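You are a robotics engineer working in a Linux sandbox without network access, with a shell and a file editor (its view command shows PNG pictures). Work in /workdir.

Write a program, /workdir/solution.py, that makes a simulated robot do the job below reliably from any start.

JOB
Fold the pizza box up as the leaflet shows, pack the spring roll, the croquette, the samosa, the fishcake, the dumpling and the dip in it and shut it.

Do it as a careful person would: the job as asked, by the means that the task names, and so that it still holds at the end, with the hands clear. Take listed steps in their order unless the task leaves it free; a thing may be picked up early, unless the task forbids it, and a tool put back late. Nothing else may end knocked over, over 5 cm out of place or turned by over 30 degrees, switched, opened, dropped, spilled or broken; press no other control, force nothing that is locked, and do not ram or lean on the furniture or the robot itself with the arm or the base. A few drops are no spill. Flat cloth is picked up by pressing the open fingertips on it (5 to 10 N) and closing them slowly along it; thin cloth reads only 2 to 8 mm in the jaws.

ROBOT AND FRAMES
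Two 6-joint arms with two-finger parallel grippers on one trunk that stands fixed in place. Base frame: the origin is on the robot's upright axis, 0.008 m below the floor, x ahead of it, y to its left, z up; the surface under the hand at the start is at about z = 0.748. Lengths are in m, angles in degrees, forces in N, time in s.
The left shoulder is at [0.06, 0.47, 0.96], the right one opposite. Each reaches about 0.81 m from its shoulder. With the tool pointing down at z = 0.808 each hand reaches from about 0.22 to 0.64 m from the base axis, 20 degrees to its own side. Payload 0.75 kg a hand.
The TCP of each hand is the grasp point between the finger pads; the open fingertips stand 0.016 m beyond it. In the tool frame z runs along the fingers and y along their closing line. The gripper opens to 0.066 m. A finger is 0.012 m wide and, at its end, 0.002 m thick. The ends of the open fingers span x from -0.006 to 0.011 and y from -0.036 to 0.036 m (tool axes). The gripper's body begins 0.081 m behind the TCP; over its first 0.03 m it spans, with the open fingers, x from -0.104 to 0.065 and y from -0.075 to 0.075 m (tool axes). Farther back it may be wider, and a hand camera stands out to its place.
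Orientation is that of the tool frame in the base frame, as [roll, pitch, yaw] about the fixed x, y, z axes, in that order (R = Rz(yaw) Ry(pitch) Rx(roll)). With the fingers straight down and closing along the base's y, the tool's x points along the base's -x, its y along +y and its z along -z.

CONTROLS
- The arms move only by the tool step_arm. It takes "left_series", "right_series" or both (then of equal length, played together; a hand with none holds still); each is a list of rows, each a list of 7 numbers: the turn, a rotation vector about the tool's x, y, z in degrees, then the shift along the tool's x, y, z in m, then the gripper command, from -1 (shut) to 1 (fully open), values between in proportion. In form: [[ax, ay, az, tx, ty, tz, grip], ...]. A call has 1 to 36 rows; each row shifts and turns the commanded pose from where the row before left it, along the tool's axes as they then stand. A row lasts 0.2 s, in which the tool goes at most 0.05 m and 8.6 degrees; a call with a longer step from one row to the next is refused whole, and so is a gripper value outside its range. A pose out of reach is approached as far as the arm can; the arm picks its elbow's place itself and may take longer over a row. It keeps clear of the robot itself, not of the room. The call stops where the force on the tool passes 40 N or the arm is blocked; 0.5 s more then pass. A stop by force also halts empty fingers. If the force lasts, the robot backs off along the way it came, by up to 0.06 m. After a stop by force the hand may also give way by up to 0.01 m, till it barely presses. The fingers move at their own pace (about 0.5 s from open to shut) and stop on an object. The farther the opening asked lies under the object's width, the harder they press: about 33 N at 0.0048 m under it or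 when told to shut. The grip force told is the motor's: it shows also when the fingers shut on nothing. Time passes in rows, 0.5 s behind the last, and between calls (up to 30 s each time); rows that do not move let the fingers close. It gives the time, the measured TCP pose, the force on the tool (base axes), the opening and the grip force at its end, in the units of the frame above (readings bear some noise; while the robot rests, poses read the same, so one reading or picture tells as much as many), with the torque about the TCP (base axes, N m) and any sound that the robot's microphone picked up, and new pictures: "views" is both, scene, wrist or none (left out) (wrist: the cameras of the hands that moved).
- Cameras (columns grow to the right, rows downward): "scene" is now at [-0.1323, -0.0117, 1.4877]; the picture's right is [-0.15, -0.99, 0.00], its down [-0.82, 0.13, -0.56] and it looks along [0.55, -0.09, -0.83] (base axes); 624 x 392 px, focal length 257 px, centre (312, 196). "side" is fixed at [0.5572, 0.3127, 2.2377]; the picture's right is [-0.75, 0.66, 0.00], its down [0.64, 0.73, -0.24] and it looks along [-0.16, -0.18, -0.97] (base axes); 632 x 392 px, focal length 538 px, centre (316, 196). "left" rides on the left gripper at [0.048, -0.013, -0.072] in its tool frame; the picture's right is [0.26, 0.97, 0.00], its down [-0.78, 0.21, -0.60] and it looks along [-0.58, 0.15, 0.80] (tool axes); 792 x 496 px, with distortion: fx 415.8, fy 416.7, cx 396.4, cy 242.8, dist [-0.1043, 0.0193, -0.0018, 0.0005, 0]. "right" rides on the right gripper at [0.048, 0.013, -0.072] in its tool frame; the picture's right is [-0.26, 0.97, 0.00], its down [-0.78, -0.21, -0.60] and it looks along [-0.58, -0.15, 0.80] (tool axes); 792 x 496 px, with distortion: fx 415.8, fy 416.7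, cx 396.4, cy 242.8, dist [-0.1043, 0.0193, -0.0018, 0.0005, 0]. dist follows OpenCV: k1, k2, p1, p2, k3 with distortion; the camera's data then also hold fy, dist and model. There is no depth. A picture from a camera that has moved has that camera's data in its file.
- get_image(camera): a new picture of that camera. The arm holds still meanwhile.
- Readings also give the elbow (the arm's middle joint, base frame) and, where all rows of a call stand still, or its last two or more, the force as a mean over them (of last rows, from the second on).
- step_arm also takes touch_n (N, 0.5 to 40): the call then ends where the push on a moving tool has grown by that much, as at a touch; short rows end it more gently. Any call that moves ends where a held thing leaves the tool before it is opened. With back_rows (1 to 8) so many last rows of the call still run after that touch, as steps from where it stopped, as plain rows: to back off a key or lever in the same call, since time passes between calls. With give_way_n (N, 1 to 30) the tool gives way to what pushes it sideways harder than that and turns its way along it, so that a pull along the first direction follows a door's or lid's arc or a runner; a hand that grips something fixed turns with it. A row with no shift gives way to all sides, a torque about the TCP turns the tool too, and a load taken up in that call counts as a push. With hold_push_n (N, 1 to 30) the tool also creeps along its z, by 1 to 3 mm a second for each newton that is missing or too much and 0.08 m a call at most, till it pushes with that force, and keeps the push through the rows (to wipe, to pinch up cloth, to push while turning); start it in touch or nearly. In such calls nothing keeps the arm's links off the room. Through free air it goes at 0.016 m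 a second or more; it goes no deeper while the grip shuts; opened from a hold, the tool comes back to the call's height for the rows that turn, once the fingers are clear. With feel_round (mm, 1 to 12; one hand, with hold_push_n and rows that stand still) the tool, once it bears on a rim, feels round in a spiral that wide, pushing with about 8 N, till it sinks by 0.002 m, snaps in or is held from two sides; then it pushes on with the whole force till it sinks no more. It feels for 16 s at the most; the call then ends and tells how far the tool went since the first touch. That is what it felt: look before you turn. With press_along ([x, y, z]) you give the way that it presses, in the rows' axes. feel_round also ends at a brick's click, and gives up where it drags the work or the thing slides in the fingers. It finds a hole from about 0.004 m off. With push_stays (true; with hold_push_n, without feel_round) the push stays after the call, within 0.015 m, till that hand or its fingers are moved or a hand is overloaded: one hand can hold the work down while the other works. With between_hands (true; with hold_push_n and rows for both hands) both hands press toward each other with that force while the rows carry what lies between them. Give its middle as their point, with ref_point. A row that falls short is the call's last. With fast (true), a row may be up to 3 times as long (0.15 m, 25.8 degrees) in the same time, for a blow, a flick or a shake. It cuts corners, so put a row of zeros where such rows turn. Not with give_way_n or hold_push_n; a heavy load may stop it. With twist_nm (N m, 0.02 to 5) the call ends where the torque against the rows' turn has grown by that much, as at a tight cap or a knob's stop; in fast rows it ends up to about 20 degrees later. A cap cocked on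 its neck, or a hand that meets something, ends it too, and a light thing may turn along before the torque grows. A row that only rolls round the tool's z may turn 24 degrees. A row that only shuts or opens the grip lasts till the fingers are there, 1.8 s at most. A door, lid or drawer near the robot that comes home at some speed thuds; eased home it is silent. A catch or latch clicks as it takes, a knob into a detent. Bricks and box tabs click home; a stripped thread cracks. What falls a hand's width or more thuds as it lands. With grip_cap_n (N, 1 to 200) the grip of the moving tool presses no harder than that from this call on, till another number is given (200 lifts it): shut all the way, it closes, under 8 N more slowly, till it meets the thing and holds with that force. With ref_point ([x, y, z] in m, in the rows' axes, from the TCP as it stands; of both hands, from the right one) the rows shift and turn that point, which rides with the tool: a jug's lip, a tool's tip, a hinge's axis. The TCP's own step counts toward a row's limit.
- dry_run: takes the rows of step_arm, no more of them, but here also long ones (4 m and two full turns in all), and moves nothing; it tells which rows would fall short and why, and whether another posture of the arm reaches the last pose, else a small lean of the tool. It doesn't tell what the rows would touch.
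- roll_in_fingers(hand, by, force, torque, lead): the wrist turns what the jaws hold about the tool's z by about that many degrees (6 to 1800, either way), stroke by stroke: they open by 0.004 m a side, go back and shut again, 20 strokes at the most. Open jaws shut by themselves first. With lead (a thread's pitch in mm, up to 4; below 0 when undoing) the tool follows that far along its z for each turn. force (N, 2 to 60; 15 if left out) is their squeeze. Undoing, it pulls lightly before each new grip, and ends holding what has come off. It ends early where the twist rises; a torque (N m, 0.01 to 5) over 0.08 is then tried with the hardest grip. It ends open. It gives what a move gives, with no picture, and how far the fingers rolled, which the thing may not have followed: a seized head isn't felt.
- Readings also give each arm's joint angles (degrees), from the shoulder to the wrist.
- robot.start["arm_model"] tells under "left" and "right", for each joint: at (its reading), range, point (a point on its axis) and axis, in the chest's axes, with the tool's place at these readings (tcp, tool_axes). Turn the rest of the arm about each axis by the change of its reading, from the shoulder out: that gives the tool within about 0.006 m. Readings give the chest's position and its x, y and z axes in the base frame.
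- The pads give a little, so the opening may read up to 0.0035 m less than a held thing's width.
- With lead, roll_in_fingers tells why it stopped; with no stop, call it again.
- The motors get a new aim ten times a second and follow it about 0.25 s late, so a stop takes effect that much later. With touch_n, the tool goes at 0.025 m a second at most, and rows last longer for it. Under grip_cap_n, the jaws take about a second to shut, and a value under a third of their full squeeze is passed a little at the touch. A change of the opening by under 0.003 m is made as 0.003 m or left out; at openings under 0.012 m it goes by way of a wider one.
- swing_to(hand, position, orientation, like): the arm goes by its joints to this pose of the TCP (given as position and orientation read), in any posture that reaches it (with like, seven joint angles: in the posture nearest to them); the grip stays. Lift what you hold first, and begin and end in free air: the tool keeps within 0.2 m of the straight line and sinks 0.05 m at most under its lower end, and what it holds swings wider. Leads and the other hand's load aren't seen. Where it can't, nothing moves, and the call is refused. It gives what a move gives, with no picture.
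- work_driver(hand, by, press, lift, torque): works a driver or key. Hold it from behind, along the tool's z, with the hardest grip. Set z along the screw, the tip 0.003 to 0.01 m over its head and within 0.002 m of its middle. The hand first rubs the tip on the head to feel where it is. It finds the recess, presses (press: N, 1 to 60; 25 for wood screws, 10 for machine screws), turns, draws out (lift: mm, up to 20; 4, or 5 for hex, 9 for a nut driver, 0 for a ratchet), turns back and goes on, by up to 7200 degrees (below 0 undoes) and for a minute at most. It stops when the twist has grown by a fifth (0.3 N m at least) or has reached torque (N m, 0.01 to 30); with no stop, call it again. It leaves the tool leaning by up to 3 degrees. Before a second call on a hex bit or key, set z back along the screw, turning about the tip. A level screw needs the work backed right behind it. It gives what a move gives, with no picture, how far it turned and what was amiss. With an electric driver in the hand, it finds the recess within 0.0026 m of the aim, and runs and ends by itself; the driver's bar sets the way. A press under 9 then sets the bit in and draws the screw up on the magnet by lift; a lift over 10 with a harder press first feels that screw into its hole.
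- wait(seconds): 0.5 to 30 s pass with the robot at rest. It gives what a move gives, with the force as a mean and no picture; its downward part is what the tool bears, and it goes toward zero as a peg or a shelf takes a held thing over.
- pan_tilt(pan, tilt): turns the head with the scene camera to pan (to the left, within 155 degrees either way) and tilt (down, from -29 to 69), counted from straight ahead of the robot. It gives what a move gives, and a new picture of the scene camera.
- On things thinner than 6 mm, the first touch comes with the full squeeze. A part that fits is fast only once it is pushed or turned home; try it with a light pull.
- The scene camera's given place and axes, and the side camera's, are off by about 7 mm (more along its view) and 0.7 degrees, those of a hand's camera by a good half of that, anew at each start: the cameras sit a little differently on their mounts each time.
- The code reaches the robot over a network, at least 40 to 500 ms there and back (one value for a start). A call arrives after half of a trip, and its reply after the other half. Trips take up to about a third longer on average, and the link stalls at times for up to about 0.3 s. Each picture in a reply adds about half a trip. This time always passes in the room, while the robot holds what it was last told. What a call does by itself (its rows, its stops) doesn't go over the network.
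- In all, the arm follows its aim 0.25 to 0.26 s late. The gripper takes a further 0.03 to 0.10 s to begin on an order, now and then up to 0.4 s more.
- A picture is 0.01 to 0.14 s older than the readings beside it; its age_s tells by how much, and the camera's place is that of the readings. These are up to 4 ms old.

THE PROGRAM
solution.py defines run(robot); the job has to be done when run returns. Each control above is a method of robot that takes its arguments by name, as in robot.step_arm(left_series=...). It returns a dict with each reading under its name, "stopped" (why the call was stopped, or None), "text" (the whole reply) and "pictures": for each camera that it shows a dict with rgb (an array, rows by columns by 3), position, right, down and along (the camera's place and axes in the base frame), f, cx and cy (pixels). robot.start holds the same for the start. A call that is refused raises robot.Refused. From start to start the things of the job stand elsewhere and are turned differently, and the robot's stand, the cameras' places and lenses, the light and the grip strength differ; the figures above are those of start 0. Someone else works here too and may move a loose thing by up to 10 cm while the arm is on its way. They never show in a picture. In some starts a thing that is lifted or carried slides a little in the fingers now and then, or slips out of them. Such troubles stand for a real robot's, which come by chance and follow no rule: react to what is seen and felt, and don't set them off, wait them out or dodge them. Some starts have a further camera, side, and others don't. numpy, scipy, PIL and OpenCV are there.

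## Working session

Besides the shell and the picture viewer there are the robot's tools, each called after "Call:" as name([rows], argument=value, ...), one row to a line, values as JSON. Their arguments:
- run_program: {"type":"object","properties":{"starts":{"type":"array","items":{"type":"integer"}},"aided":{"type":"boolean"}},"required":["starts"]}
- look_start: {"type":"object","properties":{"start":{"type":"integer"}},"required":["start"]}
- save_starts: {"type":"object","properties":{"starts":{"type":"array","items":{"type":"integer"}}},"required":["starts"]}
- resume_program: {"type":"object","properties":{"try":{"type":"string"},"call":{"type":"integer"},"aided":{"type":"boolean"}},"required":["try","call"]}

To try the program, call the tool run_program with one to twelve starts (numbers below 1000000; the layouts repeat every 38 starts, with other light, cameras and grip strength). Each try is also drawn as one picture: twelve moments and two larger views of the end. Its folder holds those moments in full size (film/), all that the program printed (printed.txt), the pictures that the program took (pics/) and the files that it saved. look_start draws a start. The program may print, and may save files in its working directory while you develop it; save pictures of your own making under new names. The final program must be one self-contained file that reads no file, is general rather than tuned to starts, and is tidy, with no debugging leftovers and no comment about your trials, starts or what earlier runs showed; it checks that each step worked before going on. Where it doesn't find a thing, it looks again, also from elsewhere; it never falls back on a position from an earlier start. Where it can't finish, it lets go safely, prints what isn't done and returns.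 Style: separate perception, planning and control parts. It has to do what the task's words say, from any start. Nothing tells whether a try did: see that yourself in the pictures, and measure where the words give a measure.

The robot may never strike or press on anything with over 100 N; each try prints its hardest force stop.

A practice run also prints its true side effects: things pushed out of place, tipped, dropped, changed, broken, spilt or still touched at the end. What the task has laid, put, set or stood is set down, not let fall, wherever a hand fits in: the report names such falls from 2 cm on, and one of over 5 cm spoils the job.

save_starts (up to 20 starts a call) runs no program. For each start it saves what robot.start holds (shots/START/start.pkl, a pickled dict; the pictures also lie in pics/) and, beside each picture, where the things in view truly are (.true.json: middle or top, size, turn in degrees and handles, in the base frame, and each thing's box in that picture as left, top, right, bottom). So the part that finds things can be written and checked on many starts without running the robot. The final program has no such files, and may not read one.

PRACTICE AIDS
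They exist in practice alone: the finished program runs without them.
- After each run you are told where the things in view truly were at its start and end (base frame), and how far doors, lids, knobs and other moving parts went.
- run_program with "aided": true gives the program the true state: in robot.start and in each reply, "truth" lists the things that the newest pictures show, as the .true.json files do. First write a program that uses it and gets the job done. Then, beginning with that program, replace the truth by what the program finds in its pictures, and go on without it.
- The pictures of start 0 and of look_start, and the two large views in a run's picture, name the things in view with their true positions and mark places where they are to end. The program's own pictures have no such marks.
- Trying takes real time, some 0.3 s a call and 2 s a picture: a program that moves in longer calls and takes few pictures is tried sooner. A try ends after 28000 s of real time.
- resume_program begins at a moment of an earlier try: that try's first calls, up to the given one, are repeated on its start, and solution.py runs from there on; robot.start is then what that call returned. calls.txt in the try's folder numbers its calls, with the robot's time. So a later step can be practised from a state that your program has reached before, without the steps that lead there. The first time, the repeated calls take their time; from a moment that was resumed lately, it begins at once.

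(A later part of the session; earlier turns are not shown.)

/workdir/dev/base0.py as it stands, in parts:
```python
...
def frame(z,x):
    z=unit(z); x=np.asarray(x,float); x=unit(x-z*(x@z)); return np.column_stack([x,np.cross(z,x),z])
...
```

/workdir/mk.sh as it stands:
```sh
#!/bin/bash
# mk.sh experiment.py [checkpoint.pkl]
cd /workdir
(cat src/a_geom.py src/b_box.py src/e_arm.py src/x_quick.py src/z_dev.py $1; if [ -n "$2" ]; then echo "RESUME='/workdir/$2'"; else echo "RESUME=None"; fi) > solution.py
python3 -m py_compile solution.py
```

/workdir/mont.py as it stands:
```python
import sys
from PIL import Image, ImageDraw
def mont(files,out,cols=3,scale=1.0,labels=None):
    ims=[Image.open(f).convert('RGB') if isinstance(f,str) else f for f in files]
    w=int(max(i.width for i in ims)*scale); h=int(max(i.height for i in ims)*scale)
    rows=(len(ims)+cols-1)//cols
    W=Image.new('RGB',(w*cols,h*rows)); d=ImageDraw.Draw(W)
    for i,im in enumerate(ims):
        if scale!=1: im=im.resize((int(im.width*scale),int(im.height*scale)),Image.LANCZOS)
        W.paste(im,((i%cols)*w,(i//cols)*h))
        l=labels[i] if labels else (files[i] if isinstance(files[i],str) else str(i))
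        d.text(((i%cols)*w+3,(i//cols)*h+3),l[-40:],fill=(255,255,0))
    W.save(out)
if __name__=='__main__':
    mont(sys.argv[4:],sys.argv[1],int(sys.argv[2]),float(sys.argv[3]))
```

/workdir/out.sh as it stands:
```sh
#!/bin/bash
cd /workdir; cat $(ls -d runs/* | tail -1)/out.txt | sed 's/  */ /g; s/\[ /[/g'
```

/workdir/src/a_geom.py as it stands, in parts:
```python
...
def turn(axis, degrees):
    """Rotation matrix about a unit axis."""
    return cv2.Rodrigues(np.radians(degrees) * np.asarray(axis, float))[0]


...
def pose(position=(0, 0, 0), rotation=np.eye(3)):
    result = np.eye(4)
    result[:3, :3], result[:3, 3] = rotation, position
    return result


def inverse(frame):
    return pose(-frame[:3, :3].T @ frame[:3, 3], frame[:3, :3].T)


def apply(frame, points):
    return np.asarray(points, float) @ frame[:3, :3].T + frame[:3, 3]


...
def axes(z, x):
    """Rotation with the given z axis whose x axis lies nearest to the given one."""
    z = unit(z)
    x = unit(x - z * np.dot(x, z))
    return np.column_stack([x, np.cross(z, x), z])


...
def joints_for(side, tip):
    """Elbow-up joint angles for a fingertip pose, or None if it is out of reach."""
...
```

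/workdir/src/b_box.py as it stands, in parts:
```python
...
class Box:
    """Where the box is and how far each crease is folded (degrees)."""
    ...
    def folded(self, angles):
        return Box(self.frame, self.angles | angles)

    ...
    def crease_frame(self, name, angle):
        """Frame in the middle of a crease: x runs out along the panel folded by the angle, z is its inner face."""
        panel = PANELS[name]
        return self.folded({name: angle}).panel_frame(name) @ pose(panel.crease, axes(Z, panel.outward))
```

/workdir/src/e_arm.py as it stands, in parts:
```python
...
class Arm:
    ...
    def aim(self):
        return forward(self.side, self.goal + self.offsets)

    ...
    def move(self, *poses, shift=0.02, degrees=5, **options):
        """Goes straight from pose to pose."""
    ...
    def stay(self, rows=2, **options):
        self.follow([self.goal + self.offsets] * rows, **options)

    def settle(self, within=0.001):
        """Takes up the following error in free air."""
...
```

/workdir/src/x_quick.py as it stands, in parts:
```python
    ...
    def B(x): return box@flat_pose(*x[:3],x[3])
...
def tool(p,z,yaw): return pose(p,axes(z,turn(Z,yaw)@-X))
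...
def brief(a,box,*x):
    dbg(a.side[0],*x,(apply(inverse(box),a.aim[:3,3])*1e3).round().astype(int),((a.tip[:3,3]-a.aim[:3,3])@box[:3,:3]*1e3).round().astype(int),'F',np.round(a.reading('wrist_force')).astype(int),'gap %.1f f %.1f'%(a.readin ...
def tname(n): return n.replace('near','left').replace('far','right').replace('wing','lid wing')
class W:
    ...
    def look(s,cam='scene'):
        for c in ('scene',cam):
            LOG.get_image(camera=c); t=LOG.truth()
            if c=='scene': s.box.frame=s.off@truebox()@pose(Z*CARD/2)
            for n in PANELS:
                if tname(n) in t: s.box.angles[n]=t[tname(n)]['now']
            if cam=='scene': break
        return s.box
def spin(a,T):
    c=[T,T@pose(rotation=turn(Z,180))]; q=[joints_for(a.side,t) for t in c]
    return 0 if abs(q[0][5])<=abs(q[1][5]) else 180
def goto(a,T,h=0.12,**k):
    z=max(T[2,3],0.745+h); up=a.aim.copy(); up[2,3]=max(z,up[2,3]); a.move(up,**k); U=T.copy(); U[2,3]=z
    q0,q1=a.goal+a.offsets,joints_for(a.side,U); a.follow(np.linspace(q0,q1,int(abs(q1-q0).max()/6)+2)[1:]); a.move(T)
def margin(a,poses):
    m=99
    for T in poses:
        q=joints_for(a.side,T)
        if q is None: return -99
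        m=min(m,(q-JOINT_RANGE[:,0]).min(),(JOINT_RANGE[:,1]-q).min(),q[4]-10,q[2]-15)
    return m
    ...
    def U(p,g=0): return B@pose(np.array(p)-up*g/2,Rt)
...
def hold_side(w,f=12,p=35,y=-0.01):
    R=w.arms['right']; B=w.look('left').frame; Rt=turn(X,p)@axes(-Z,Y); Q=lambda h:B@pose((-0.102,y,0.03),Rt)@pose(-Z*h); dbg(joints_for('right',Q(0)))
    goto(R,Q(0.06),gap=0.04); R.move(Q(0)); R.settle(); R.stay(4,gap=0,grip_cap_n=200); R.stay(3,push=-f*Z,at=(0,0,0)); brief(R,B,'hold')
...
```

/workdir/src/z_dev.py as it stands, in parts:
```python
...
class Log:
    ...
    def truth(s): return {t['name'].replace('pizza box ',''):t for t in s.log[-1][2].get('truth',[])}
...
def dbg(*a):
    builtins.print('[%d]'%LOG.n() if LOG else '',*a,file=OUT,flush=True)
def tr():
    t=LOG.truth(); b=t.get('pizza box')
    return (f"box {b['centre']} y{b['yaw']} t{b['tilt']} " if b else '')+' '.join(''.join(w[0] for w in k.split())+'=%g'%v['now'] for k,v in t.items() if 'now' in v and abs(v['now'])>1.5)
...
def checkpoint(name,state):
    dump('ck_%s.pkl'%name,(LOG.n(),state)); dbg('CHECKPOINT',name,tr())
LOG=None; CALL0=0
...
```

```bash
cd /workdir && ./out.sh
```

```text
[680] [60.2921 41.8346 88.788 43.7071 24.2933 113.8844]
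[690] r hold [-102 -60 30] [-4 2 0] F [2 2 11] gap 1.9 f 32.8 0 ls=89.2 iw=91.7 wt=87.5 fw=89.4 lf=46.1 rfe=89.6 lbe=71.1 rs=89.1
[705] far back ear top 113.8 hold 0 released 109.5 rest 92.7 92.7 box [0.391, 0.128, 0.745] y1.0 t0 
[715] far back ear top 139.7 hold 0 released 115.3 rest 92.7 92.7 box [0.391, 0.128, 0.745] y1.0 t0 
[726] far back ear top 139.4 hold 30 released 115.2 rest 92.7 92.7 box [0.391, 0.128, 0.745] y1.0 t0 
[736] far back ear top 158.0 hold 0 released 120.0 rest 93.4 93.4 box [0.391, 0.128, 0.745] y1.0 t0 
[748] far back ear top 158.1 hold 60 released 119.5 rest 94.8 94.8 box [0.391, 0.128, 0.745] y1.0 t0 
[758] far back ear top 59.8 hold 0 released 61.2 rest 76.7 76.7 box [0.39, 0.128, 0.745] y1.0 t0 r
[768] far back ear top 115.0 hold 0 released 110.7 rest 94.8 94.8 box [0.391, 0.128, 0.745] y1.0 t0 
[784] lid flap top 87.8 hold 0 released 73.5 rest 46.3 46.3 box [0.39, 0.128, 0.745] y1.0 t0 l
[794] lid flap top 109.1 hold 0 released 88.9 rest 55.3 55.2 box [0.391, 0.128, 0.745] y1.0 t0 
[805] lid flap top 108.8 hold 30 released 89.4 rest 63.8 63.8 box [0.39, 0.128, 0.745] y1.0 t0 l
[815] lid flap top 133.6 hold 0 released 99.4 rest 70.9 70.9 box [0.39, 0.129, 0.745] y1.0 t0 l
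[827] lid flap top 134.2 hold 60 released 99.4 rest 79.9 79.9 box [0.39, 0.128, 0.745] y1.0 t0 l
[828] CHECKPOINT p box [0.39, 0.128, 0.745] y1.0 t0 ls=90 lf=79.9 iw=91.8 wt=87.4 fw=89.4
```

```bash
cd /workdir && cat > dev/e30.py <<'EOF'
def twist(w,a,name,r,h,top,hold,end,pitches=(0,),high=0.12):
    box=w.look(a.side); up=np.sign(box.crease_frame(name,0)[2,1]); t0=box.angles[name]
    G=lambda th,o=0,R=None:box.crease_frame(name,th)@pose((r,up*h,0),R0 if R is None else R)@pose(-Z*o)
    c=[(min(margin(a,[G(t,0,R) for t in np.linspace(t0,top,12)]+[G(t0,0.04,R)]),8)-i/10,R,p) for i,p in enumerate(pitches) for z in[turn(Z,-up*p)@(-up*Y)] for R in(axes(z,X),axes(z,-X))]; m,R0,p=max(c,key=lambda v:v[0]); dbg(name,m,p)
    goto(a,G(t0,0.04),h=high,gap=0.04); a.move(G(t0)); a.settle(); a.stay(6,gap=0,grip_cap_n=25); brief(a,box.frame,'grip')
    a.move(*[G(t) for t in np.linspace(t0,top,22)],degrees=8); LOG.wait(seconds=hold); w.look('left'); brief(a,box.frame,'top',tr()[:34])
    a.move(*[G(t) for t in np.linspace(top,end,9)],degrees=8); a.stay(3,gap=0.03); a.move(G(end,0.045)); w.look('left'); dbg({k:v for k,v in w.box.angles.items() if k in(name,'lid','back wall','lid flap')})
def main(robot,w):
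    a=L=w.arms['left']; R=w.arms['right']; R.stay(2,push=0); R.move(R.aim@pose(-Z*0.05)); hold_side(w,y=-0.05,f=15)
    for n in('near back ear','far back ear'): twist(w,L,n,0.04,0.005,160,20,93)
    checkpoint('ears',w)
    box=w.look('left'); B=box.frame.copy(); R0=axes(-X,Y); R0=R0@turn(Z,spin(a,box.crease_frame('lid flap',90)@pose(rotation=R0)))
    def G(t,f,r=0.025): return Box(B).folded({'back wall':t}).crease_frame('lid flap',f)@pose((r,0,0),R0)
    goto(a,G(0,55,0.07),gap=0.03); a.move(G(0,55)); a.settle(); a.stay(4,gap=0,grip_cap_n=25); brief(a,B,'grip')
    fl=lambda t:np.interp(t,[0,20,75,90],[55,55,0,0])
    for t0,t1 in((0,15),(15,30),(30,55),(55,88)):
        a.move(*[G(t,fl(t)) for t in np.linspace(t0,t1,8)],push=B[:3,:3]@turn(X,t1)@Y*4,at=(0,0,0)); w.look('left'); brief(a,B,t1,tr()[:36],w.box.angles['back wall'])
    a.move(*[G(t,0) for t in np.linspace(88,50,10)],push=0); a.stay(3,gap=0.06); a.move(G(50,0,0.09)); w.look('left'); brief(a,B,tr()[:36],w.box.angles); checkpoint('up',w)
    for n in('far wing','near wing'): twist(w,L,n,0.031,0.053,155,30,93,(20,10,0,-10,30),0.33)
    checkpoint('wings',w)
EOF
./mk.sh dev/e30.py runs/037_start8/ck_up.pkl
```

```text
(no output)
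```

Call:
resume_program(try="037_start8", call=676, aided=true)

```text
start 8: the program ran to its end; ended at 1021 s after 86 calls; force stops 1, the hardest at 42 N; side effects: pizza box left side is still touched; picture: runs/042_start8/film.png
truly, at the start (base frame, m): pizza box middle [0.416, 0.12, 0.745], turned -4.0 degrees; spring roll middle [0.392, -0.221, 0.765], turned -85.0 degrees; pizza box inside top [0.416, 0.122, 0.746], turned -4.0 degrees; croquette middle [0.461, -0.26, 0.766], turned -94.0 degrees; samosa middle [0.474, -0.174, 0.763], turned -79.0 degrees; fishcake middle [0.541, -0.264, 0.762], turned -89.0 degrees; dumpling middle [0.554, -0.179, 0.766], turned -97.0 degrees; dip middle [0.625, -0.218, 0.769], turned -74.0 degrees; pizza box left front ear middle [0.28, -0.002, 0.745], turned to -0.0 degrees (shut 90.0, open 0.0); pizza box left side middle [0.289, 0.13, 0.745], turned to 0.0 degrees (shut 90.0, open 0.0); pizza box front wall middle [0.406, -0.012, 0.745], turned to -0.0 degrees (shut 90.0, open 0.0); chopping board middle [0.51, -0.219, 0.748], turned -89.0 degrees; pizza box wall top middle [0.404, -0.04, 0.745], turned to -0.0 degrees (shut 90.0, open 0.0); pizza box inner wall middle [0.402, -0.069, 0.745], turned to 0.0 degrees (shut 90.0, open 0.0); pizza box left back ear middle [0.3, 0.261, 0.745], turned to 0.0 degrees (shut 90.0, open 0.0); pizza box right front ear middle [0.533, -0.022, 0.745], turned to -0.0 degrees (shut 90.0, open 0.0)
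truly, at the end (base frame, m): pizza box middle [0.394, 0.127, 0.745], turned 1.0 degrees; spring roll middle [0.392, -0.221, 0.765], turned -85.0 degrees; pizza box inside top [0.394, 0.129, 0.746], turned 1.0 degrees; croquette middle [0.461, -0.26, 0.766], turned -94.0 degrees; samosa middle [0.474, -0.174, 0.763], turned -79.0 degrees; fishcake middle [0.541, -0.264, 0.762], turned -89.0 degrees; dumpling middle [0.554, -0.179, 0.766], turned -97.0 degrees; dip middle [0.625, -0.218, 0.769], turned -74.0 degrees; pizza box left front ear middle [0.323, 0.023, 0.77], turned to 89.6 degrees (shut 90.0, open 0.0); pizza box left side middle [0.292, 0.126, 0.77], turned to 90.5 degrees (shut 90.0, open 0.0); pizza box inner wall middle [0.395, 0.027, 0.771], turned to 91.8 degrees (shut 90.0, open 0.0); pizza box wall top middle [0.395, 0.024, 0.796], turned to 87.4 degrees (shut 90.0, open 0.0); pizza box front wall middle [0.395, 0.02, 0.77], turned to 89.4 degrees (shut 90.0, open 0.0); pizza box lid flap middle [0.39, 0.493, 0.834], turned to 19.3 degrees (shut 90.0, open 0.0); pizza box right lid wing middle [0.508, 0.383, 0.793], turned to 0.3 degrees (shut 90.0, open 0.0); pizza box left back ear middle [0.32, 0.228, 0.77], turned to 93.2 degrees (shut 90.0, open 0.0)
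truly, parts that move: pizza box left front ear turns from 90 (shut) to 0 (open) degrees: -0 at the start, -0 to 89.6 on the way, 89.6 at the end; pizza box left side turns from 90 (shut) to 0 (open) degrees: 0 at the start, 0 to 90.8 on the way, 90.5 at the end; pizza box front wall turns from 90 (shut) to 0 (open) degrees: -0 at the start, -0 to 89.5 on the way, 89.4 at the end; pizza box wall top turns from 90 (shut) to 0 (open) degrees: -0 at the start, -0 to 87.5 on the way, 87.4 at the end; pizza box inner wall turns from 90 (shut) to 0 (open) degrees: 0 at the start, 0 to 91.8 on the way, 91.8 at the end; pizza box left back ear turns from 90 (shut) to 0 (open) degrees: 0 at the start, 0 to 156.6 on the way, 93.2 at the end; pizza box right front ear turns from 90 (shut) to 0 (open) degrees: -0 at the start, -0 to 89.6 on the way, 89.6 at the end; pizza box right side turns from 90 (shut) to 0 (open) degrees: 89.1 at the start, 89 to 89.1 on the way, 89 at the end
```

```bash
cd /workdir && ./out.sh
```

```text
[680] [60.9131 43.1091 86.1479 41.3129 24.9661 116.9735]
[689] r hold [-102 -50 30] [0 -1 0] F [-2 -3 17] gap 1.9 f 33.3 0 ls=89.4 iw=91.7 wt=87.5 fw=89.4 lf=46.1 lbe=71.1 rfe=89.6 rs=89.1
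[691] near back ear 8.0 0
[700] l grip [-64 116 32] [0 -1 0] F [4 -4 0] gap 1.9 f 32.8 0 lbe=70.3 ls=89.5 iw=91.7 wt=87.5 fw=89.4 rbe=75.4
[704] l top box [0.395, 0.126, 0.745] y0.0 t0 [-88 66 32] [3 1 0] F [5 -5 -4] gap 1.9 f 32.6 0 lbe=156.6 ls=89.1 iw=91.7 wt=87.4 fw=89.4 rbe=75.4 rs=89.1
[709] {'back wall': 0.0, 'lid': -0.0, 'lid flap': 46.1, 'near back ear': 93.2}
[711] far back ear 8.0 0
[720] l grip [63 113 33] [1 -1 0] F [1 0 1] gap 1.9 f 33.1 0 rbe=75.6 ls=89.3 iw=91.7 wt=87.4 fw=89.4 rs=89.1 lbe=93.2
[724] l top box [0.393, 0.128, 0.745] y1.0 t0 [90 64 32] [-2 1 1] F [-7 5 1] gap 1.9 f 33.3 0 rbe=157.4 ls=89.9 rs=89 iw=91.7 wt=87.4 fw=89.4 lbe=93.2
[729] {'back wall': 0.0, 'lid': -0.0, 'lid flap': 46.1, 'far back ear': 93.1}
[729] CHECKPOINT ears box [0.393, 0.128, 0.745] y1.0 t0 ls=90.3 rbe=93.1 iw=91.8 wt=87.4 fw=89.4 rs=89 lbe=93.2
[740] l grip [0 374 20] [0 -1 0] F [4 2 0] gap 1.9 f 33.3 0 lf=54 ls=90.3 iw=91.8 wt=87.4 fw=89.4 lbe=93.2
[743] l 15 box [0.393, 0.128, 0.745] y1.0 t0 lf 0.0 [0 360 89] [-2 0 -3] F [2 -4 -5] gap 1.9 f 33.6 0 lf=52.9 ls=90.3 iw=91.8 wt=87.4 fw=89.4 l=6.7 lbe=93.2
[746] l 30 box [0.392, 0.129, 0.745] y1.0 t0 lf 0.0 [0 333 151] [-4 1 -4] F [-1 -3 -7] gap 1.9 f 32.6 0 lf=42.6 ls=90.3 iw=91.8 wt=87.4 fw=89.4 l=9.9 lbe=93.2
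[749] l 55 box [0.393, 0.129, 0.746] y1.0 t1 lf 0.0 [0 258 232] [-5 5 -4] F [-1 -2 -10] gap 1.9 f 33.1 1 lf=19.5 ls=90.3 iw=91.8 wt=87.4 fw=89.4 l=9.7 lbe=93.2
[752] l 88 box [0.394, 0.127, 0.746] y1.0 t1 ls 0.0 [0 116 278] [-4 5 1] F [-6 5 -8] gap 1.9 f 33.4 1 ls=90.4 iw=91.8 wt=87.4 fw=89.4 l=8.8 lbe=93.2 rfe=89.6
[757] l box [0.394, 0.127, 0.745] y1.0 t0 ls {'floor': 0.0, 'front wall': 89.4, 'wall top': 87.4, 'inner wall': 91.8, 'back wall': 0.0, 'lid': 8.8, 'lid flap': 19.3, 'near side': 90.7, 'near front ear': 89.6, 'near back ear': 93.2, 'near wing': 0.2, 'far side': 89.0, 'far front ear': 89.6, 'far back ear': 93.1, 'far wing': 0.5} [0 327 263] [-6 0 -3] F [0 0 -3] gap 59.8 f 0.0 0 ls=90.7 iw=91.8 wt=87.4 fw=89.4 lbe=93.2 rfe=89.6 lf=19.3 rs=89
[757] CHECKPOINT up box [0.394, 0.127, 0.745] y1.0 t0 ls=90.7 iw=91.8 wt=87.4 fw=89.4 lbe=93.2 rfe=89.6 lf=19.3 rs=89
[759] far wing 5.374272021777981 -10
[762] STOPPED stopped in row 15 (left hand): the force on the tool passed its limit at 42 N (the readings are from after the stop); the commanded pose is now the measured one
[762] EXC [('main', 607), ('twist', 593), ('goto', 412), ('move', 311), ('follow', 294)] Setback('the left arm was held up: stopped in row 15 (left hand): the force on the tool passed its limit at 42 N (the readings are from after the stop); the commanded pose is now the measured one')
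```

```bash
cd /workdir && python3 - <<'EOF'
s=open('src/x_quick.py').read()
s=s.replace("""            if cam=='scene': break
""","""            pv=[(n,t[tname(n)]['pivot']) for n in('lid','lid flap','near wing','far wing') if tname(n) in t]
            if pv and 'back wall' not in t:
                if 'lid' not in t and abs(s.box.angles['lid'])<12: s.box.angles['lid']=0
                s.box.angles['back wall']=round(least_squares(lambda x:np.concatenate([(s.box.folded({'back wall':x[0]}).crease_frame(n,0)[:3,3]-p)[1:] for n,p in pv]),[40.]).x[0],1)
            if cam=='scene': break
""")
e=open('dev/e30.py').read()
s+=e[:e.index('def main')]
open('src/x_quick.py','w').write(s)
EOF
cat > dev/e31.py <<'EOF'
def main(robot,w):
    a=L=w.arms['left']; R=w.arms['right']; dbg(w.look('left').angles)
    for n in('far wing','near wing'): twist(w,L,n,0.031,0.053,155,30,93,(20,10,0,-10,30),0.33)
    checkpoint('wings',w)
EOF
./mk.sh dev/e31.py runs/042_start8/ck_up.pkl
```

```text
(no output)
```

Call:
resume_program(try="042_start8", call=757, aided=true)

```text
start 8: the program ran to its end; ended at 1082 s after 27 calls; force stops 0; side effects: pizza box left side is still touched; picture: runs/043_start8/film.png
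truly, at the start (base frame, m): pizza box middle [0.416, 0.12, 0.745], turned -4.0 degrees; spring roll middle [0.392, -0.221, 0.765], turned -85.0 degrees; pizza box inside top [0.416, 0.122, 0.746], turned -4.0 degrees; croquette middle [0.461, -0.26, 0.766], turned -94.0 degrees; samosa middle [0.474, -0.174, 0.763], turned -79.0 degrees; fishcake middle [0.541, -0.264, 0.762], turned -89.0 degrees; dumpling middle [0.554, -0.179, 0.766], turned -97.0 degrees; dip middle [0.625, -0.218, 0.769], turned -74.0 degrees; pizza box left front ear middle [0.28, -0.002, 0.745], turned to -0.0 degrees (shut 90.0, open 0.0); pizza box left side middle [0.289, 0.13, 0.745], turned to 0.0 degrees (shut 90.0, open 0.0); pizza box front wall middle [0.406, -0.012, 0.745], turned to -0.0 degrees (shut 90.0, open 0.0); chopping board middle [0.51, -0.219, 0.748], turned -89.0 degrees; pizza box wall top middle [0.404, -0.04, 0.745], turned to -0.0 degrees (shut 90.0, open 0.0); pizza box inner wall middle [0.402, -0.069, 0.745], turned to 0.0 degrees (shut 90.0, open 0.0); pizza box left back ear middle [0.3, 0.261, 0.745], turned to 0.0 degrees (shut 90.0, open 0.0); pizza box right front ear middle [0.533, -0.022, 0.745], turned to -0.0 degrees (shut 90.0, open 0.0)
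truly, at the end (base frame, m): pizza box middle [0.393, 0.127, 0.745], turned 0.0 degrees; spring roll middle [0.392, -0.221, 0.765], turned -85.0 degrees; pizza box inside top [0.393, 0.128, 0.746], turned 0.0 degrees; croquette middle [0.461, -0.26, 0.766], turned -94.0 degrees; samosa middle [0.474, -0.174, 0.763], turned -79.0 degrees; fishcake middle [0.541, -0.264, 0.762], turned -89.0 degrees; dumpling middle [0.554, -0.179, 0.766], turned -97.0 degrees; dip middle [0.625, -0.218, 0.769], turned -74.0 degrees; pizza box left front ear middle [0.322, 0.023, 0.77], turned to 89.6 degrees (shut 90.0, open 0.0); pizza box left side middle [0.292, 0.126, 0.77], turned to 90.8 degrees (shut 90.0, open 0.0); pizza box inner wall middle [0.394, 0.027, 0.771], turned to 91.8 degrees (shut 90.0, open 0.0); pizza box wall top middle [0.394, 0.023, 0.796], turned to 87.4 degrees (shut 90.0, open 0.0); pizza box front wall middle [0.394, 0.02, 0.77], turned to 89.4 degrees (shut 90.0, open 0.0); pizza box left lid wing middle [0.274, 0.383, 0.784], turned to 0.2 degrees (shut 90.0, open 0.0); pizza box lid flap middle [0.391, 0.5, 0.81], turned to -5.0 degrees (shut 90.0, open 0.0); pizza box left back ear middle [0.32, 0.228, 0.77], turned to 93.2 degrees (shut 90.0, open 0.0)
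truly, parts that move: pizza box left front ear turns from 90 (shut) to 0 (open) degrees: -0 at the start, -0 to 89.6 on the way, 89.6 at the end; pizza box left side turns from 90 (shut) to 0 (open) degrees: 0 at the start, 0 to 91.5 on the way, 90.8 at the end; pizza box front wall turns from 90 (shut) to 0 (open) degrees: -0 at the start, -0 to 89.5 on the way, 89.4 at the end; pizza box wall top turns from 90 (shut) to 0 (open) degrees: -0 at the start, -0 to 87.5 on the way, 87.4 at the end; pizza box inner wall turns from 90 (shut) to 0 (open) degrees: 0 at the start, 0 to 91.8 on the way, 91.8 at the end; pizza box left back ear turns from 90 (shut) to 0 (open) degrees: 0 at the start, 0 to 156.6 on the way, 93.2 at the end; pizza box right front ear turns from 90 (shut) to 0 (open) degrees: -0 at the start, -0 to 89.6 on the way, 89.6 at the end; pizza box right side turns from 90 (shut) to 0 (open) degrees: 89.1 at the start, 89 to 89.1 on the way, 89.1 at the end
```

```bash
cd /workdir && ./out.sh
```

```text
[759] {'floor': 0.0, 'front wall': 89.4, 'wall top': 87.4, 'inner wall': 91.8, 'back wall': np.float64(17.9), 'lid': 0, 'lid flap': 19.3, 'near side': 90.6, 'near front ear': 89.6, 'near back ear': 93.2, 'near wing': 0.2, 'far side': 89.0, 'far front ear': 89.6, 'far back ear': 93.1, 'far wing': 0.5}
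[761] far wing 7.9 10
[770] l grip [127 315 68] [2 2 0] F [4 2 0] gap 1.9 f 32.9 0 ls=90.5 iw=91.8 wt=87.4 fw=89.4 lf=19.3 l=-2.1 lbe=93.2
[774] l top box [0.393, 0.127, 0.752] y0.0 t4 [66 313 80] [2 7 -1] F [1 2 4] gap 3.1 f 32.5 4 ls=91.5 rlw=146.3 lf=-18.8 iw=91.8 wt=87.4 fw=89.4 l=-3.5 lbe=93.2
[779] {'back wall': np.float64(18.4), 'lid': -4.3, 'lid flap': -5.0, 'far wing': 87.4}
[781] near wing 8.0 20
[784] NOTE left hand out of reach, approached as far as the arm can row 14 (row 14: the arm would meet the robot's body; short by 0.005 m and 0.0 degrees)
[784] EXC [('main', 602), ('twist', 552), ('goto', 416), ('move', 311), ('follow', 294)] Setback("the left arm was held up: row 14 (row 14: the arm would meet the robot's body; short by 0.005 m and 0.0 degrees)")
```

```bash
cd /workdir && cat > dev/e32.py <<'EOF'
def lidstate(w):
    b=w.look('left'); dbg({k:float(v) for k,v in b.angles.items() if k in('near wing','far wing','lid','back wall','lid flap')},[k for k in LOG.truth() if 'lid' in k or 'back wall' in k]); return b
def main(robot,w):
    a=L=w.arms['left']; R=w.arms['right']
    box=w.look('left'); B=box.frame.copy(); R0=axes(-X,Y); R0=R0@turn(Z,spin(a,box.crease_frame('lid flap',90)@pose(rotation=R0)))
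    def G(t,f,r=0.025): return Box(B).folded({'back wall':t}).crease_frame('lid flap',f)@pose((r,0,0),R0)
    goto(a,G(0,55,0.07),gap=0.03); a.move(G(0,55)); a.settle(); a.stay(4,gap=0,grip_cap_n=25); brief(a,B,'grip')
    fl=lambda t:np.interp(t,[0,20,75,90],[55,55,0,0])
    for t0,t1 in((0,15),(15,40),(40,86)):
        a.move(*[G(t,fl(t)) for t in np.linspace(t0,t1,8)],push=B[:3,:3]@turn(X,t1)@Y*3*(t1<50),at=(0,0,0))
    Rt=G(90,0)[:3,:3]; a.stay(2,gap=0.012); a.move(G(86,4,-0.025))
    P=lambda l,s:pose(apply(Box(B).folded({'back wall':88}).crease_frame('lid',l),(s,0,-0.002))-B[:3,1]*0.033,Rt)
    a.move(P(0,0.177),gap=0.066,shift=0.01); a.move(*[P(l,np.interp(l,[0,60],[0.177,0.19])) for l in np.linspace(0,75,16)]); LOG.wait(seconds=30); lidstate(w); brief(a,B)
    a.move(*[P(l,0.19) for l in np.linspace(75,10,12)]); a.move(P(0,0.19)@pose(-Z*0.09)); lidstate(w); checkpoint('up',w)
    for n in('far wing','near wing'): twist(w,L,n,0.034,0.055,160,30,93,(15,10,5,0,-10),0.33); lidstate(w)
    checkpoint('wings',w)
EOF
./mk.sh dev/e32.py runs/042_start8/ck_ears.pkl
```

```text
(no output)
```

Call:
resume_program(try="042_start8", call=729, aided=true)

```text
start 8: the program ran to its end; ended at 1044 s after 28 calls; force stops 0; side effects: pizza box left side is still touched; picture: runs/044_start8/film.png
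truly, at the start (base frame, m): pizza box middle [0.416, 0.12, 0.745], turned -4.0 degrees; spring roll middle [0.392, -0.221, 0.765], turned -85.0 degrees; pizza box inside top [0.416, 0.122, 0.746], turned -4.0 degrees; croquette middle [0.461, -0.26, 0.766], turned -94.0 degrees; samosa middle [0.474, -0.174, 0.763], turned -79.0 degrees; fishcake middle [0.541, -0.264, 0.762], turned -89.0 degrees; dumpling middle [0.554, -0.179, 0.766], turned -97.0 degrees; dip middle [0.625, -0.218, 0.769], turned -74.0 degrees; pizza box left front ear middle [0.28, -0.002, 0.745], turned to -0.0 degrees (shut 90.0, open 0.0); pizza box left side middle [0.289, 0.13, 0.745], turned to 0.0 degrees (shut 90.0, open 0.0); pizza box front wall middle [0.406, -0.012, 0.745], turned to -0.0 degrees (shut 90.0, open 0.0); chopping board middle [0.51, -0.219, 0.748], turned -89.0 degrees; pizza box wall top middle [0.404, -0.04, 0.745], turned to -0.0 degrees (shut 90.0, open 0.0); pizza box inner wall middle [0.402, -0.069, 0.745], turned to 0.0 degrees (shut 90.0, open 0.0); pizza box left back ear middle [0.3, 0.261, 0.745], turned to 0.0 degrees (shut 90.0, open 0.0); pizza box right front ear middle [0.533, -0.022, 0.745], turned to -0.0 degrees (shut 90.0, open 0.0)
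truly, at the end (base frame, m): pizza box middle [0.404, 0.119, 0.745], turned -2.0 degrees; spring roll middle [0.392, -0.221, 0.765], turned -85.0 degrees; pizza box inside top [0.404, 0.12, 0.746], turned -2.0 degrees; croquette middle [0.461, -0.26, 0.766], turned -94.0 degrees; samosa middle [0.474, -0.174, 0.763], turned -79.0 degrees; fishcake middle [0.541, -0.264, 0.762], turned -89.0 degrees; dumpling middle [0.554, -0.179, 0.766], turned -97.0 degrees; dip middle [0.625, -0.218, 0.769], turned -74.0 degrees; pizza box left front ear middle [0.328, 0.018, 0.77], turned to 89.6 degrees (shut 90.0, open 0.0); pizza box left side middle [0.303, 0.123, 0.77], turned to 89.5 degrees (shut 90.0, open 0.0); pizza box inner wall middle [0.4, 0.019, 0.771], turned to 91.8 degrees (shut 90.0, open 0.0); pizza box wall top middle [0.4, 0.015, 0.796], turned to 87.4 degrees (shut 90.0, open 0.0); pizza box front wall middle [0.4, 0.012, 0.77], turned to 89.4 degrees (shut 90.0, open 0.0); pizza box left back ear middle [0.335, 0.223, 0.77], turned to 93.2 degrees (shut 90.0, open 0.0); pizza box lid flap middle [0.413, 0.338, 0.981], turned to 23.9 degrees (shut 90.0, open 0.0); pizza box right side middle [0.506, 0.115, 0.77], turned to 89.0 degrees (shut 90.0, open 0.0)
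truly, parts that move: pizza box left front ear turns from 90 (shut) to 0 (open) degrees: -0 at the start, -0 to 89.6 on the way, 89.6 at the end; pizza box left side turns from 90 (shut) to 0 (open) degrees: 0 at the start, 0 to 90.3 on the way, 89.5 at the end; pizza box front wall turns from 90 (shut) to 0 (open) degrees: -0 at the start, -0 to 89.5 on the way, 89.4 at the end; pizza box wall top turns from 90 (shut) to 0 (open) degrees: -0 at the start, -0 to 87.5 on the way, 87.4 at the end; pizza box inner wall turns from 90 (shut) to 0 (open) degrees: 0 at the start, 0 to 91.8 on the way, 91.8 at the end; pizza box left back ear turns from 90 (shut) to 0 (open) degrees: 0 at the start, 0 to 156.6 on the way, 93.2 at the end; pizza box right front ear turns from 90 (shut) to 0 (open) degrees: -0 at the start, -0 to 89.6 on the way, 89.6 at the end; pizza box right side turns from 90 (shut) to 0 (open) degrees: 89.1 at the start, 89 to 89.1 on the way, 89 at the end
```

```bash
cd /workdir && ./out.sh
```

```text
[740] l grip [0 374 20] [0 -2 0] F [4 0 0] gap 1.9 f 32.6 0 lf=53.5 ls=90.3 iw=91.8 wt=87.4 fw=89.4 lbe=93.2
[750] {'back wall': 71.1, 'lid': 79.8, 'lid flap': 23.9, 'near wing': 0.2, 'far wing': 0.5} ['lid flap', 'left lid wing', 'lid']
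[750] l [0 -106 109] [7 7 39] F [-14 22 25] gap 66.0 f 1.1 0 lf=23.9 ls=89.5 iw=91.8 wt=87.4 fw=89.4 l=79.8 lbe=93.2
[754] {'back wall': 29.2, 'lid': 79.8, 'lid flap': 23.9, 'near wing': 0.2, 'far wing': 0.5} ['lid flap', 'back wall']
[754] CHECKPOINT up box [0.404, 0.119, 0.745] y-2.0 t0 ls=89.5 iw=91.8 wt=87.4 fw=89.4 lbe=93.2 lf=23.9 rs=89 bw=29.2
[756] far wing 7.6 -10
[757] EXC [('main', 614), ('twist', 552), ('goto', 416)] TypeError("unsupported operand type(s) for -: 'NoneType' and 'float'")
```

```bash
cd /workdir && python3 - <<'EOF'
s=open('src/x_quick.py').read()
a=s.index("            if pv and 'back wall' not in t:"); b=s.index("            if cam=='scene': break")
s=s[:a]+"""            if pv:
                K=('back wall','lid'); x0=np.array([s.box.angles[k] for k in K],float); wt=np.array([1 if k in t else 1e-5 for k in K])
                x=least_squares(lambda x:np.concatenate([(s.box.folded(dict(zip(K,x))).crease_frame(n,0)[:3,3]-p)[1:] for n,p in pv]+[(x-x0)*wt]),x0+[0,5]).x; s.box.angles.update(zip(K,x.round(1).tolist()))
"""+s[b:]
e=open('dev/e32.py').read()
s+=e[:e.index('def main')]
s=s.replace("""    q0,q1=a.goal+a.offsets,joints_for(a.side,U)""","""    while joints_for(a.side,U) is None and U[2,3]>T[2,3]: U[2,3]-=0.01
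    q0,q1=a.goal+a.offsets,joints_for(a.side,U)""")
open('src/x_quick.py','w').write(s)
EOF
cat > dev/e33.py <<'EOF'
def main(robot,w):
    a=L=w.arms['left']; R=w.arms['right']; lidstate(w)
    for n in('far wing','near wing'): twist(w,L,n,0.034,0.055,160,30,93,(15,10,5,0,-10),0.30); lidstate(w)
    checkpoint('wings',w)
    box=w.look('left'); box=Box(box.frame.copy(),box.angles); b0,l0,f0=[box.angles[k] for k in('back wall','lid','lid flap')]; R0=axes(-X,Y); R0=R0@turn(Z,spin(a,box.crease_frame('lid flap',f0)@pose(rotation=R0)))
    def G(s,f,r=0.025): return box.folded({'back wall':b0+(3-b0)*s,'lid':l0+(25-l0)*s}).crease_frame('lid flap',f)@pose((r,0,0),R0)@pose(X*0.02)
    goto(a,G(0,f0,0.06),h=0.3,gap=0.04); a.move(G(0,f0)); a.settle(); a.stay(6,gap=0,grip_cap_n=25); brief(a,box.frame,'grip')
    a.move(*[G(s,f0+(90-f0)*s) for s in np.linspace(0,1,10)],*[G(1,f) for f in np.linspace(90,142,10)]); LOG.wait(seconds=30); lidstate(w); brief(a,box.frame,'top')
    a.move(*[G(1,f) for f in np.linspace(142,90,8)],*[G(s,88) for s in np.linspace(1,0.4,6)]); a.stay(3,gap=0.05); a.move(G(0.4,88,0.09)); lidstate(w); checkpoint('flap',w)
EOF
./mk.sh dev/e33.py runs/044_start8/ck_up.pkl
```

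```text
(no output)
```

Call:
resume_program(try="044_start8", call=754, aided=true)

```text
start 8: the program ran to its end; ended at 1217 s after 64 calls; force stops 0; side effects: pizza box left side is still touched; picture: runs/045_start8/film.png
truly, at the start (base frame, m): pizza box middle [0.416, 0.12, 0.745], turned -4.0 degrees; spring roll middle [0.392, -0.221, 0.765], turned -85.0 degrees; pizza box inside top [0.416, 0.122, 0.746], turned -4.0 degrees; croquette middle [0.461, -0.26, 0.766], turned -94.0 degrees; samosa middle [0.474, -0.174, 0.763], turned -79.0 degrees; fishcake middle [0.541, -0.264, 0.762], turned -89.0 degrees; dumpling middle [0.554, -0.179, 0.766], turned -97.0 degrees; dip middle [0.625, -0.218, 0.769], turned -74.0 degrees; pizza box left front ear middle [0.28, -0.002, 0.745], turned to -0.0 degrees (shut 90.0, open 0.0); pizza box left side middle [0.289, 0.13, 0.745], turned to 0.0 degrees (shut 90.0, open 0.0); pizza box front wall middle [0.406, -0.012, 0.745], turned to -0.0 degrees (shut 90.0, open 0.0); chopping board middle [0.51, -0.219, 0.748], turned -89.0 degrees; pizza box wall top middle [0.404, -0.04, 0.745], turned to -0.0 degrees (shut 90.0, open 0.0); pizza box inner wall middle [0.402, -0.069, 0.745], turned to 0.0 degrees (shut 90.0, open 0.0); pizza box left back ear middle [0.3, 0.261, 0.745], turned to 0.0 degrees (shut 90.0, open 0.0); pizza box right front ear middle [0.533, -0.022, 0.745], turned to -0.0 degrees (shut 90.0, open 0.0)
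truly, at the end (base frame, m): pizza box middle [0.4, 0.121, 0.745], turned -2.0 degrees; spring roll middle [0.392, -0.221, 0.765], turned -85.0 degrees; pizza box inside top [0.4, 0.122, 0.746], turned -2.0 degrees; croquette middle [0.461, -0.26, 0.766], turned -94.0 degrees; samosa middle [0.474, -0.174, 0.763], turned -79.0 degrees; fishcake middle [0.541, -0.264, 0.762], turned -89.0 degrees; dumpling middle [0.554, -0.179, 0.766], turned -97.0 degrees; dip middle [0.625, -0.218, 0.769], turned -74.0 degrees; pizza box left front ear middle [0.325, 0.019, 0.77], turned to 89.6 degrees (shut 90.0, open 0.0); pizza box left side middle [0.299, 0.123, 0.77], turned to 90.5 degrees (shut 90.0, open 0.0); pizza box lid flap middle [0.408, 0.405, 0.914], turned to 84.5 degrees (shut 90.0, open 0.0); pizza box inner wall middle [0.398, 0.021, 0.771], turned to 91.8 degrees (shut 90.0, open 0.0); pizza box wall top middle [0.397, 0.017, 0.796], turned to 87.4 degrees (shut 90.0, open 0.0); pizza box front wall middle [0.397, 0.014, 0.77], turned to 89.4 degrees (shut 90.0, open 0.0); pizza box lid middle [0.407, 0.348, 0.825], turned to 37.3 degrees (shut 90.0, open 0.0); pizza box left lid wing middle [0.309, 0.339, 0.842], turned to 89.6 degrees (shut 90.0, open 0.0)
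truly, parts that move: pizza box left front ear turns from 90 (shut) to 0 (open) degrees: -0 at the start, -0 to 89.6 on the way, 89.6 at the end; pizza box left side turns from 90 (shut) to 0 (open) degrees: 0 at the start, 0 to 91.5 on the way, 90.5 at the end; pizza box front wall turns from 90 (shut) to 0 (open) degrees: -0 at the start, -0 to 89.4 on the way, 89.4 at the end; pizza box wall top turns from 90 (shut) to 0 (open) degrees: -0 at the start, -0 to 87.4 on the way, 87.4 at the end; pizza box inner wall turns from 90 (shut) to 0 (open) degrees: 0 at the start, 0 to 91.8 on the way, 91.8 at the end; pizza box left back ear turns from 90 (shut) to 0 (open) degrees: 0 at the start, 0 to 93.2 on the way, 93.2 at the end; pizza box right front ear turns from 90 (shut) to 0 (open) degrees: -0 at the start, -0 to 89.6 on the way, 89.6 at the end; pizza box right back ear turns from 90 (shut) to 0 (open) degrees: 93.1 at the start, 93.1 to 93.1 on the way, 93.1 at the end
```

```bash
cd /workdir && ./out.sh; d=$(ls -d runs/* | tail -1); python3 mont.py /tmp/m.png 3 0.7 $(ls $d/c*.jpg | tail -12)
```

```text
[756] {'back wall': 33.6, 'lid': 35.1, 'lid flap': 23.9, 'near wing': 0.2, 'far wing': 0.5} ['lid flap']
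[758] far wing 8.0 15
[764] l grip [130 211 187] [-2 0 -2] F [-4 -1 0] gap 1.9 f 30.3 0 lfe=89.6 ls=89.5 iw=91.8 wt=87.4 fw=89.4 lf=23.9 l=40.2
[768] l top box [0.403, 0.117, 0.749] y-3.0 t3 [63 203 191] [1 9 -1] F [7 0 1] gap 3.6 f 33.2 3 lfe=89.6 ls=91.5 lf=-17.2 rlw=149.2 l=39 iw=91.8 wt=87.4 fw=89.4 lbe=93.2
[773] {'back wall': 16.4, 'lid': 48.5, 'lid flap': -2.5, 'far wing': 89.3}
[775] {'back wall': 16.4, 'lid': 48.5, 'lid flap': -2.5, 'near wing': 0.2, 'far wing': 89.3} ['lid flap', 'right lid wing']
[777] near wing 8.0 15
[786] l grip [-130 227 169] [-1 -1 1] F [1 1 0] gap 1.9 f 33.3 0 lfe=89.6 ls=90.7 iw=91.8 wt=87.4 fw=89.4 lf=-2.5 l=40
[790] l top box [0.401, 0.12, 0.745] y-2.0 t0 [-61 216 174] [-5 -1 4] F [-8 2 -1] gap 3.6 f 32.9 0 lfe=89.6 ls=90.5 llw=149.6 lf=-18.9 l=35 iw=91.8 wt=87.4 fw=89.4
[795] {'back wall': 20.3, 'lid': 39.3, 'lid flap': -3.9, 'near wing': 89.6}
[797] {'back wall': 20.3, 'lid': 39.3, 'lid flap': -3.9, 'near wing': 89.6, 'far wing': 89.3} ['lid flap', 'left lid wing']
[797] CHECKPOINT wings box [0.4, 0.121, 0.745] y-1.0 t0 lfe=89.6 ls=90.5 iw=91.8 wt=87.4 lf=-3.9 fw=89.4 llw=89.6 lbe=93.2
[808] l grip [-20 271 213] [0 0 -1] F [-2 0 0] gap 1.9 f 32.8 0 lf=-2.3 lfe=89.6 ls=90.5 iw=91.8 wt=87.4 fw=89.4 l=29.5 llw=89.6
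[813] {'back wall': -0.1, 'lid': 29.2, 'lid flap': 140.8, 'near wing': 89.6, 'far wing': 89.3} ['lid flap', 'lid', 'left lid wing', 'right lid wing']
[813] l top [-20 312 102] [3 3 1] F [-5 8 6] gap 1.9 f 32.9 0 lf=140.8 lfe=89.6 ls=90.4 l=29.2 llw=89.6 iw=91.8 wt=87.4 fw=89.4 rlw=89.3
[818] {'back wall': 8.4, 'lid': 37.3, 'lid flap': 84.5, 'near wing': 89.6, 'far wing': 89.3} ['lid flap', 'lid', 'left lid wing']
[818] CHECKPOINT flap box [0.4, 0.121, 0.745] y-2.0 t0 lfe=89.6 ls=90.5 lf=84.5 iw=91.8 wt=87.4 fw=89.4 l=37.3 llw=89.6
```

View /tmp/m.png

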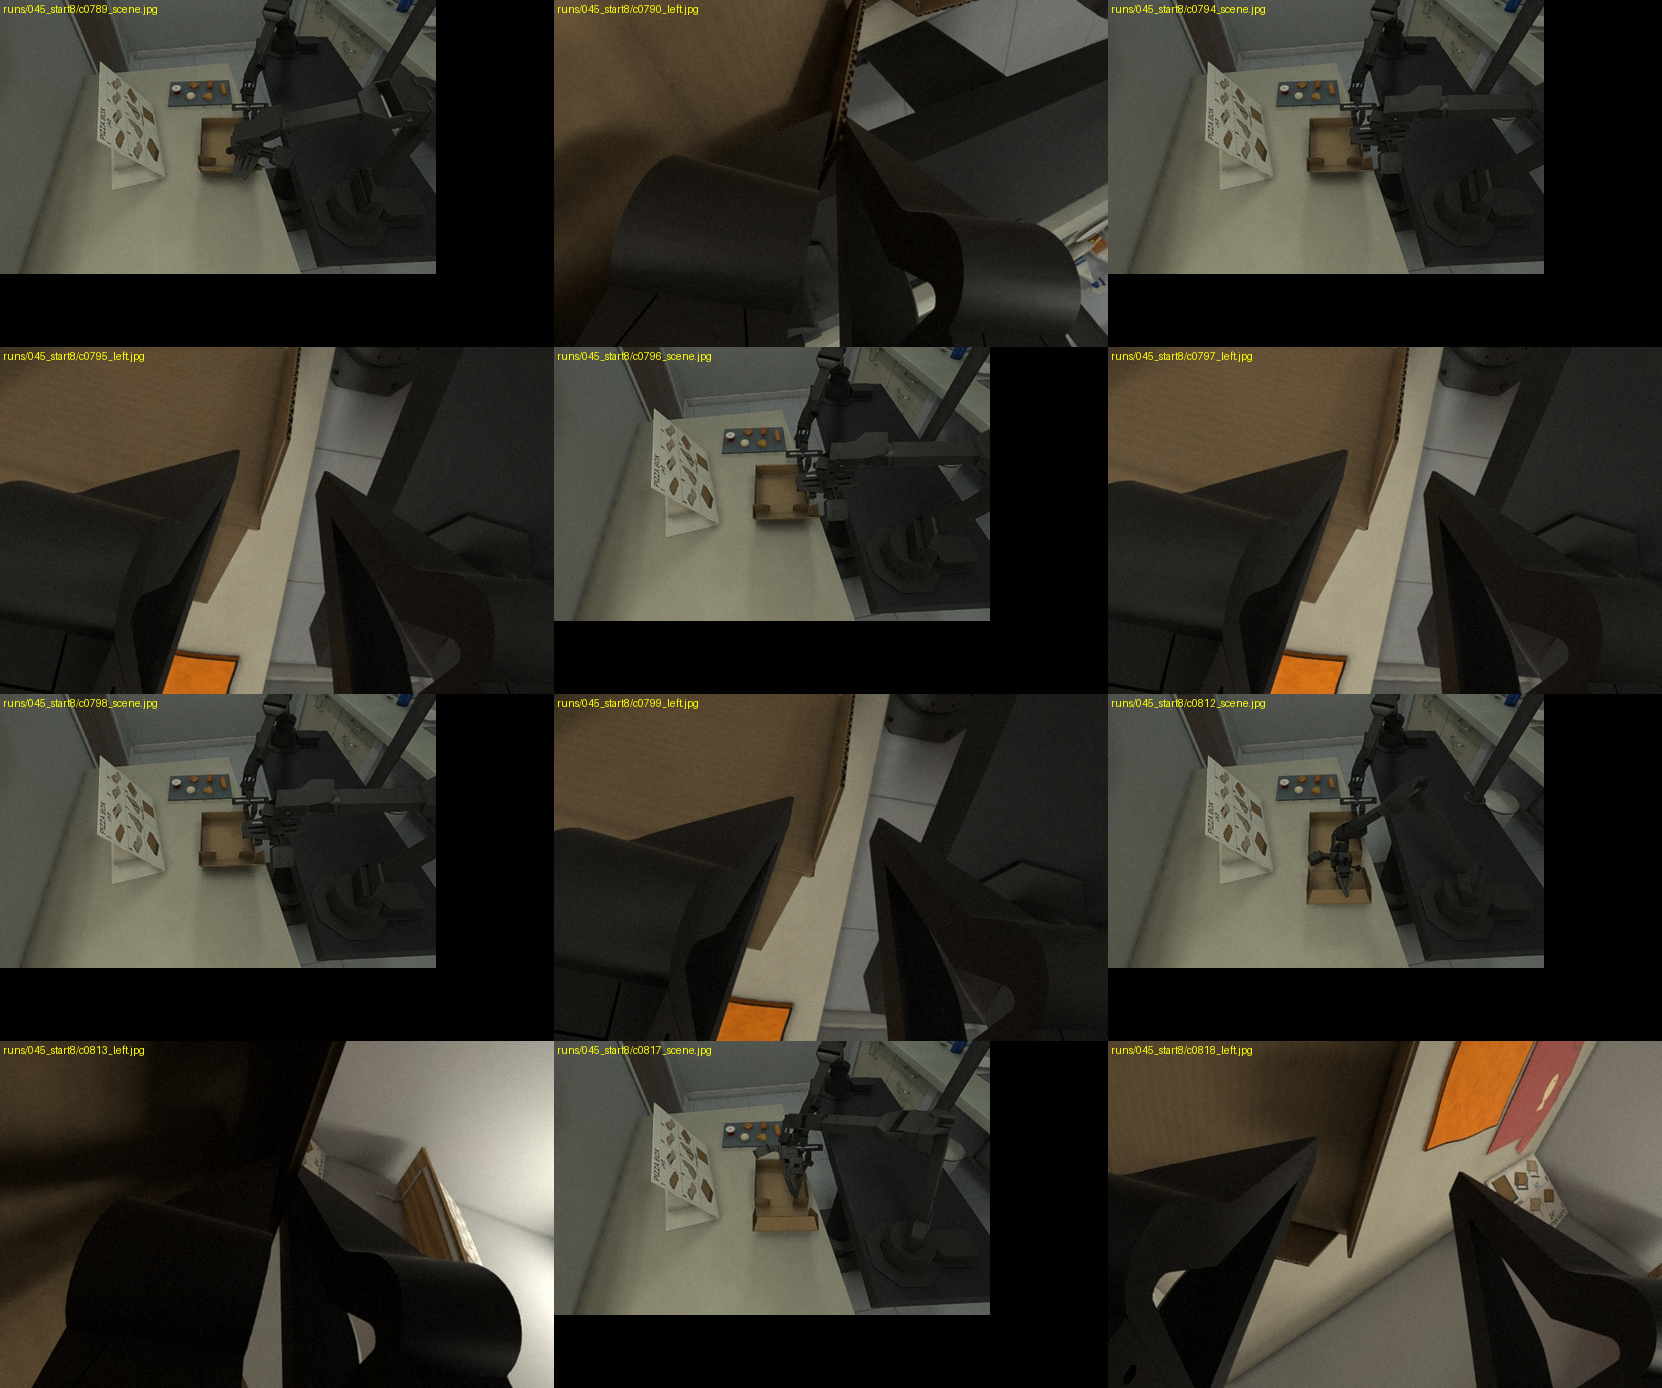

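```bash
cd /workdir && cat > dev/e34.py <<'EOF'
def main(robot,w):
    a=L=w.arms['left']; R=w.arms['right']; box=lidstate(w); B=box.frame.copy(); b0,l0=box.angles['back wall'],box.angles['lid']
    def P(t,up=0):
        b=np.interp(t,[b0+l0,150,168,180],[b0,74,86,90]); C=Box(B).folded({'back wall':b}).crease_frame('lid',t-b)
        c=apply(inverse(B)@C,(0.202,0,-0.002)); p=apply(inverse(B)@C,(0.17,0,-0.002))+[0,0.005,0]
        if t<105: p=c+[0,0.013,-0.031]
        return B@tool(p+Z*up,-Z,-90)
    goto(a,P(b0+l0)@pose(X*0.01),h=0.3,gap=0.04); a.move(*[P(t) for t in np.linspace(b0+l0,120,16)]); lidstate(w); brief(a,B,tr()[:36])
    R.stay(2,push=0); R.stay(3,gap=0.03); R.move(R.aim@pose(-Z*0.06))
    Q=lambda y,h:B@pose((-0.05,y,h),turn(X,60)@axes(-Z,-X)); R.move(Q(-0.13,0.09),gap=0); R.move(Q(-0.12,0.045)); R.settle(); R.move(Q(-0.111,0.045))
    for t0,t1 in((120,140),(140,155),(155,165)):
        a.move(*[P(t) for t in np.linspace(t0,t1,8)]); lidstate(w); w.look('right'); brief(a,B,t1,tr()[:36])
    checkpoint('ajar',w)
    R.move(Q(-0.115,0.075)); R.move(Q(-0.093,0.075),shift=0.004); w.look('right'); brief(R,B,'tuck')
    a.move(*[P(t) for t in np.linspace(165,171,5)]); w.look('right'); lidstate(w); brief(a,B,171); R.move(Q(-0.13,0.075))
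    a.move(*[P(t) for t in np.linspace(171,180,8)]); a.stay(3,push=-4*Z,at=(0,0,0)); w.look('right'); lidstate(w); brief(a,B,180)
    for hold in (1,30,30):
        a.move(P(180),shift=0.005); a.stay(3,push=-4*Z); LOG.wait(seconds=hold); a.stay(2,push=0); a.move(P(180,0.08),shift=0.01); w.look('right'); lidstate(w)
    checkpoint('shut',w)
EOF
./mk.sh dev/e34.py runs/045_start8/ck_flap.pkl
```

```text
(no output)
```

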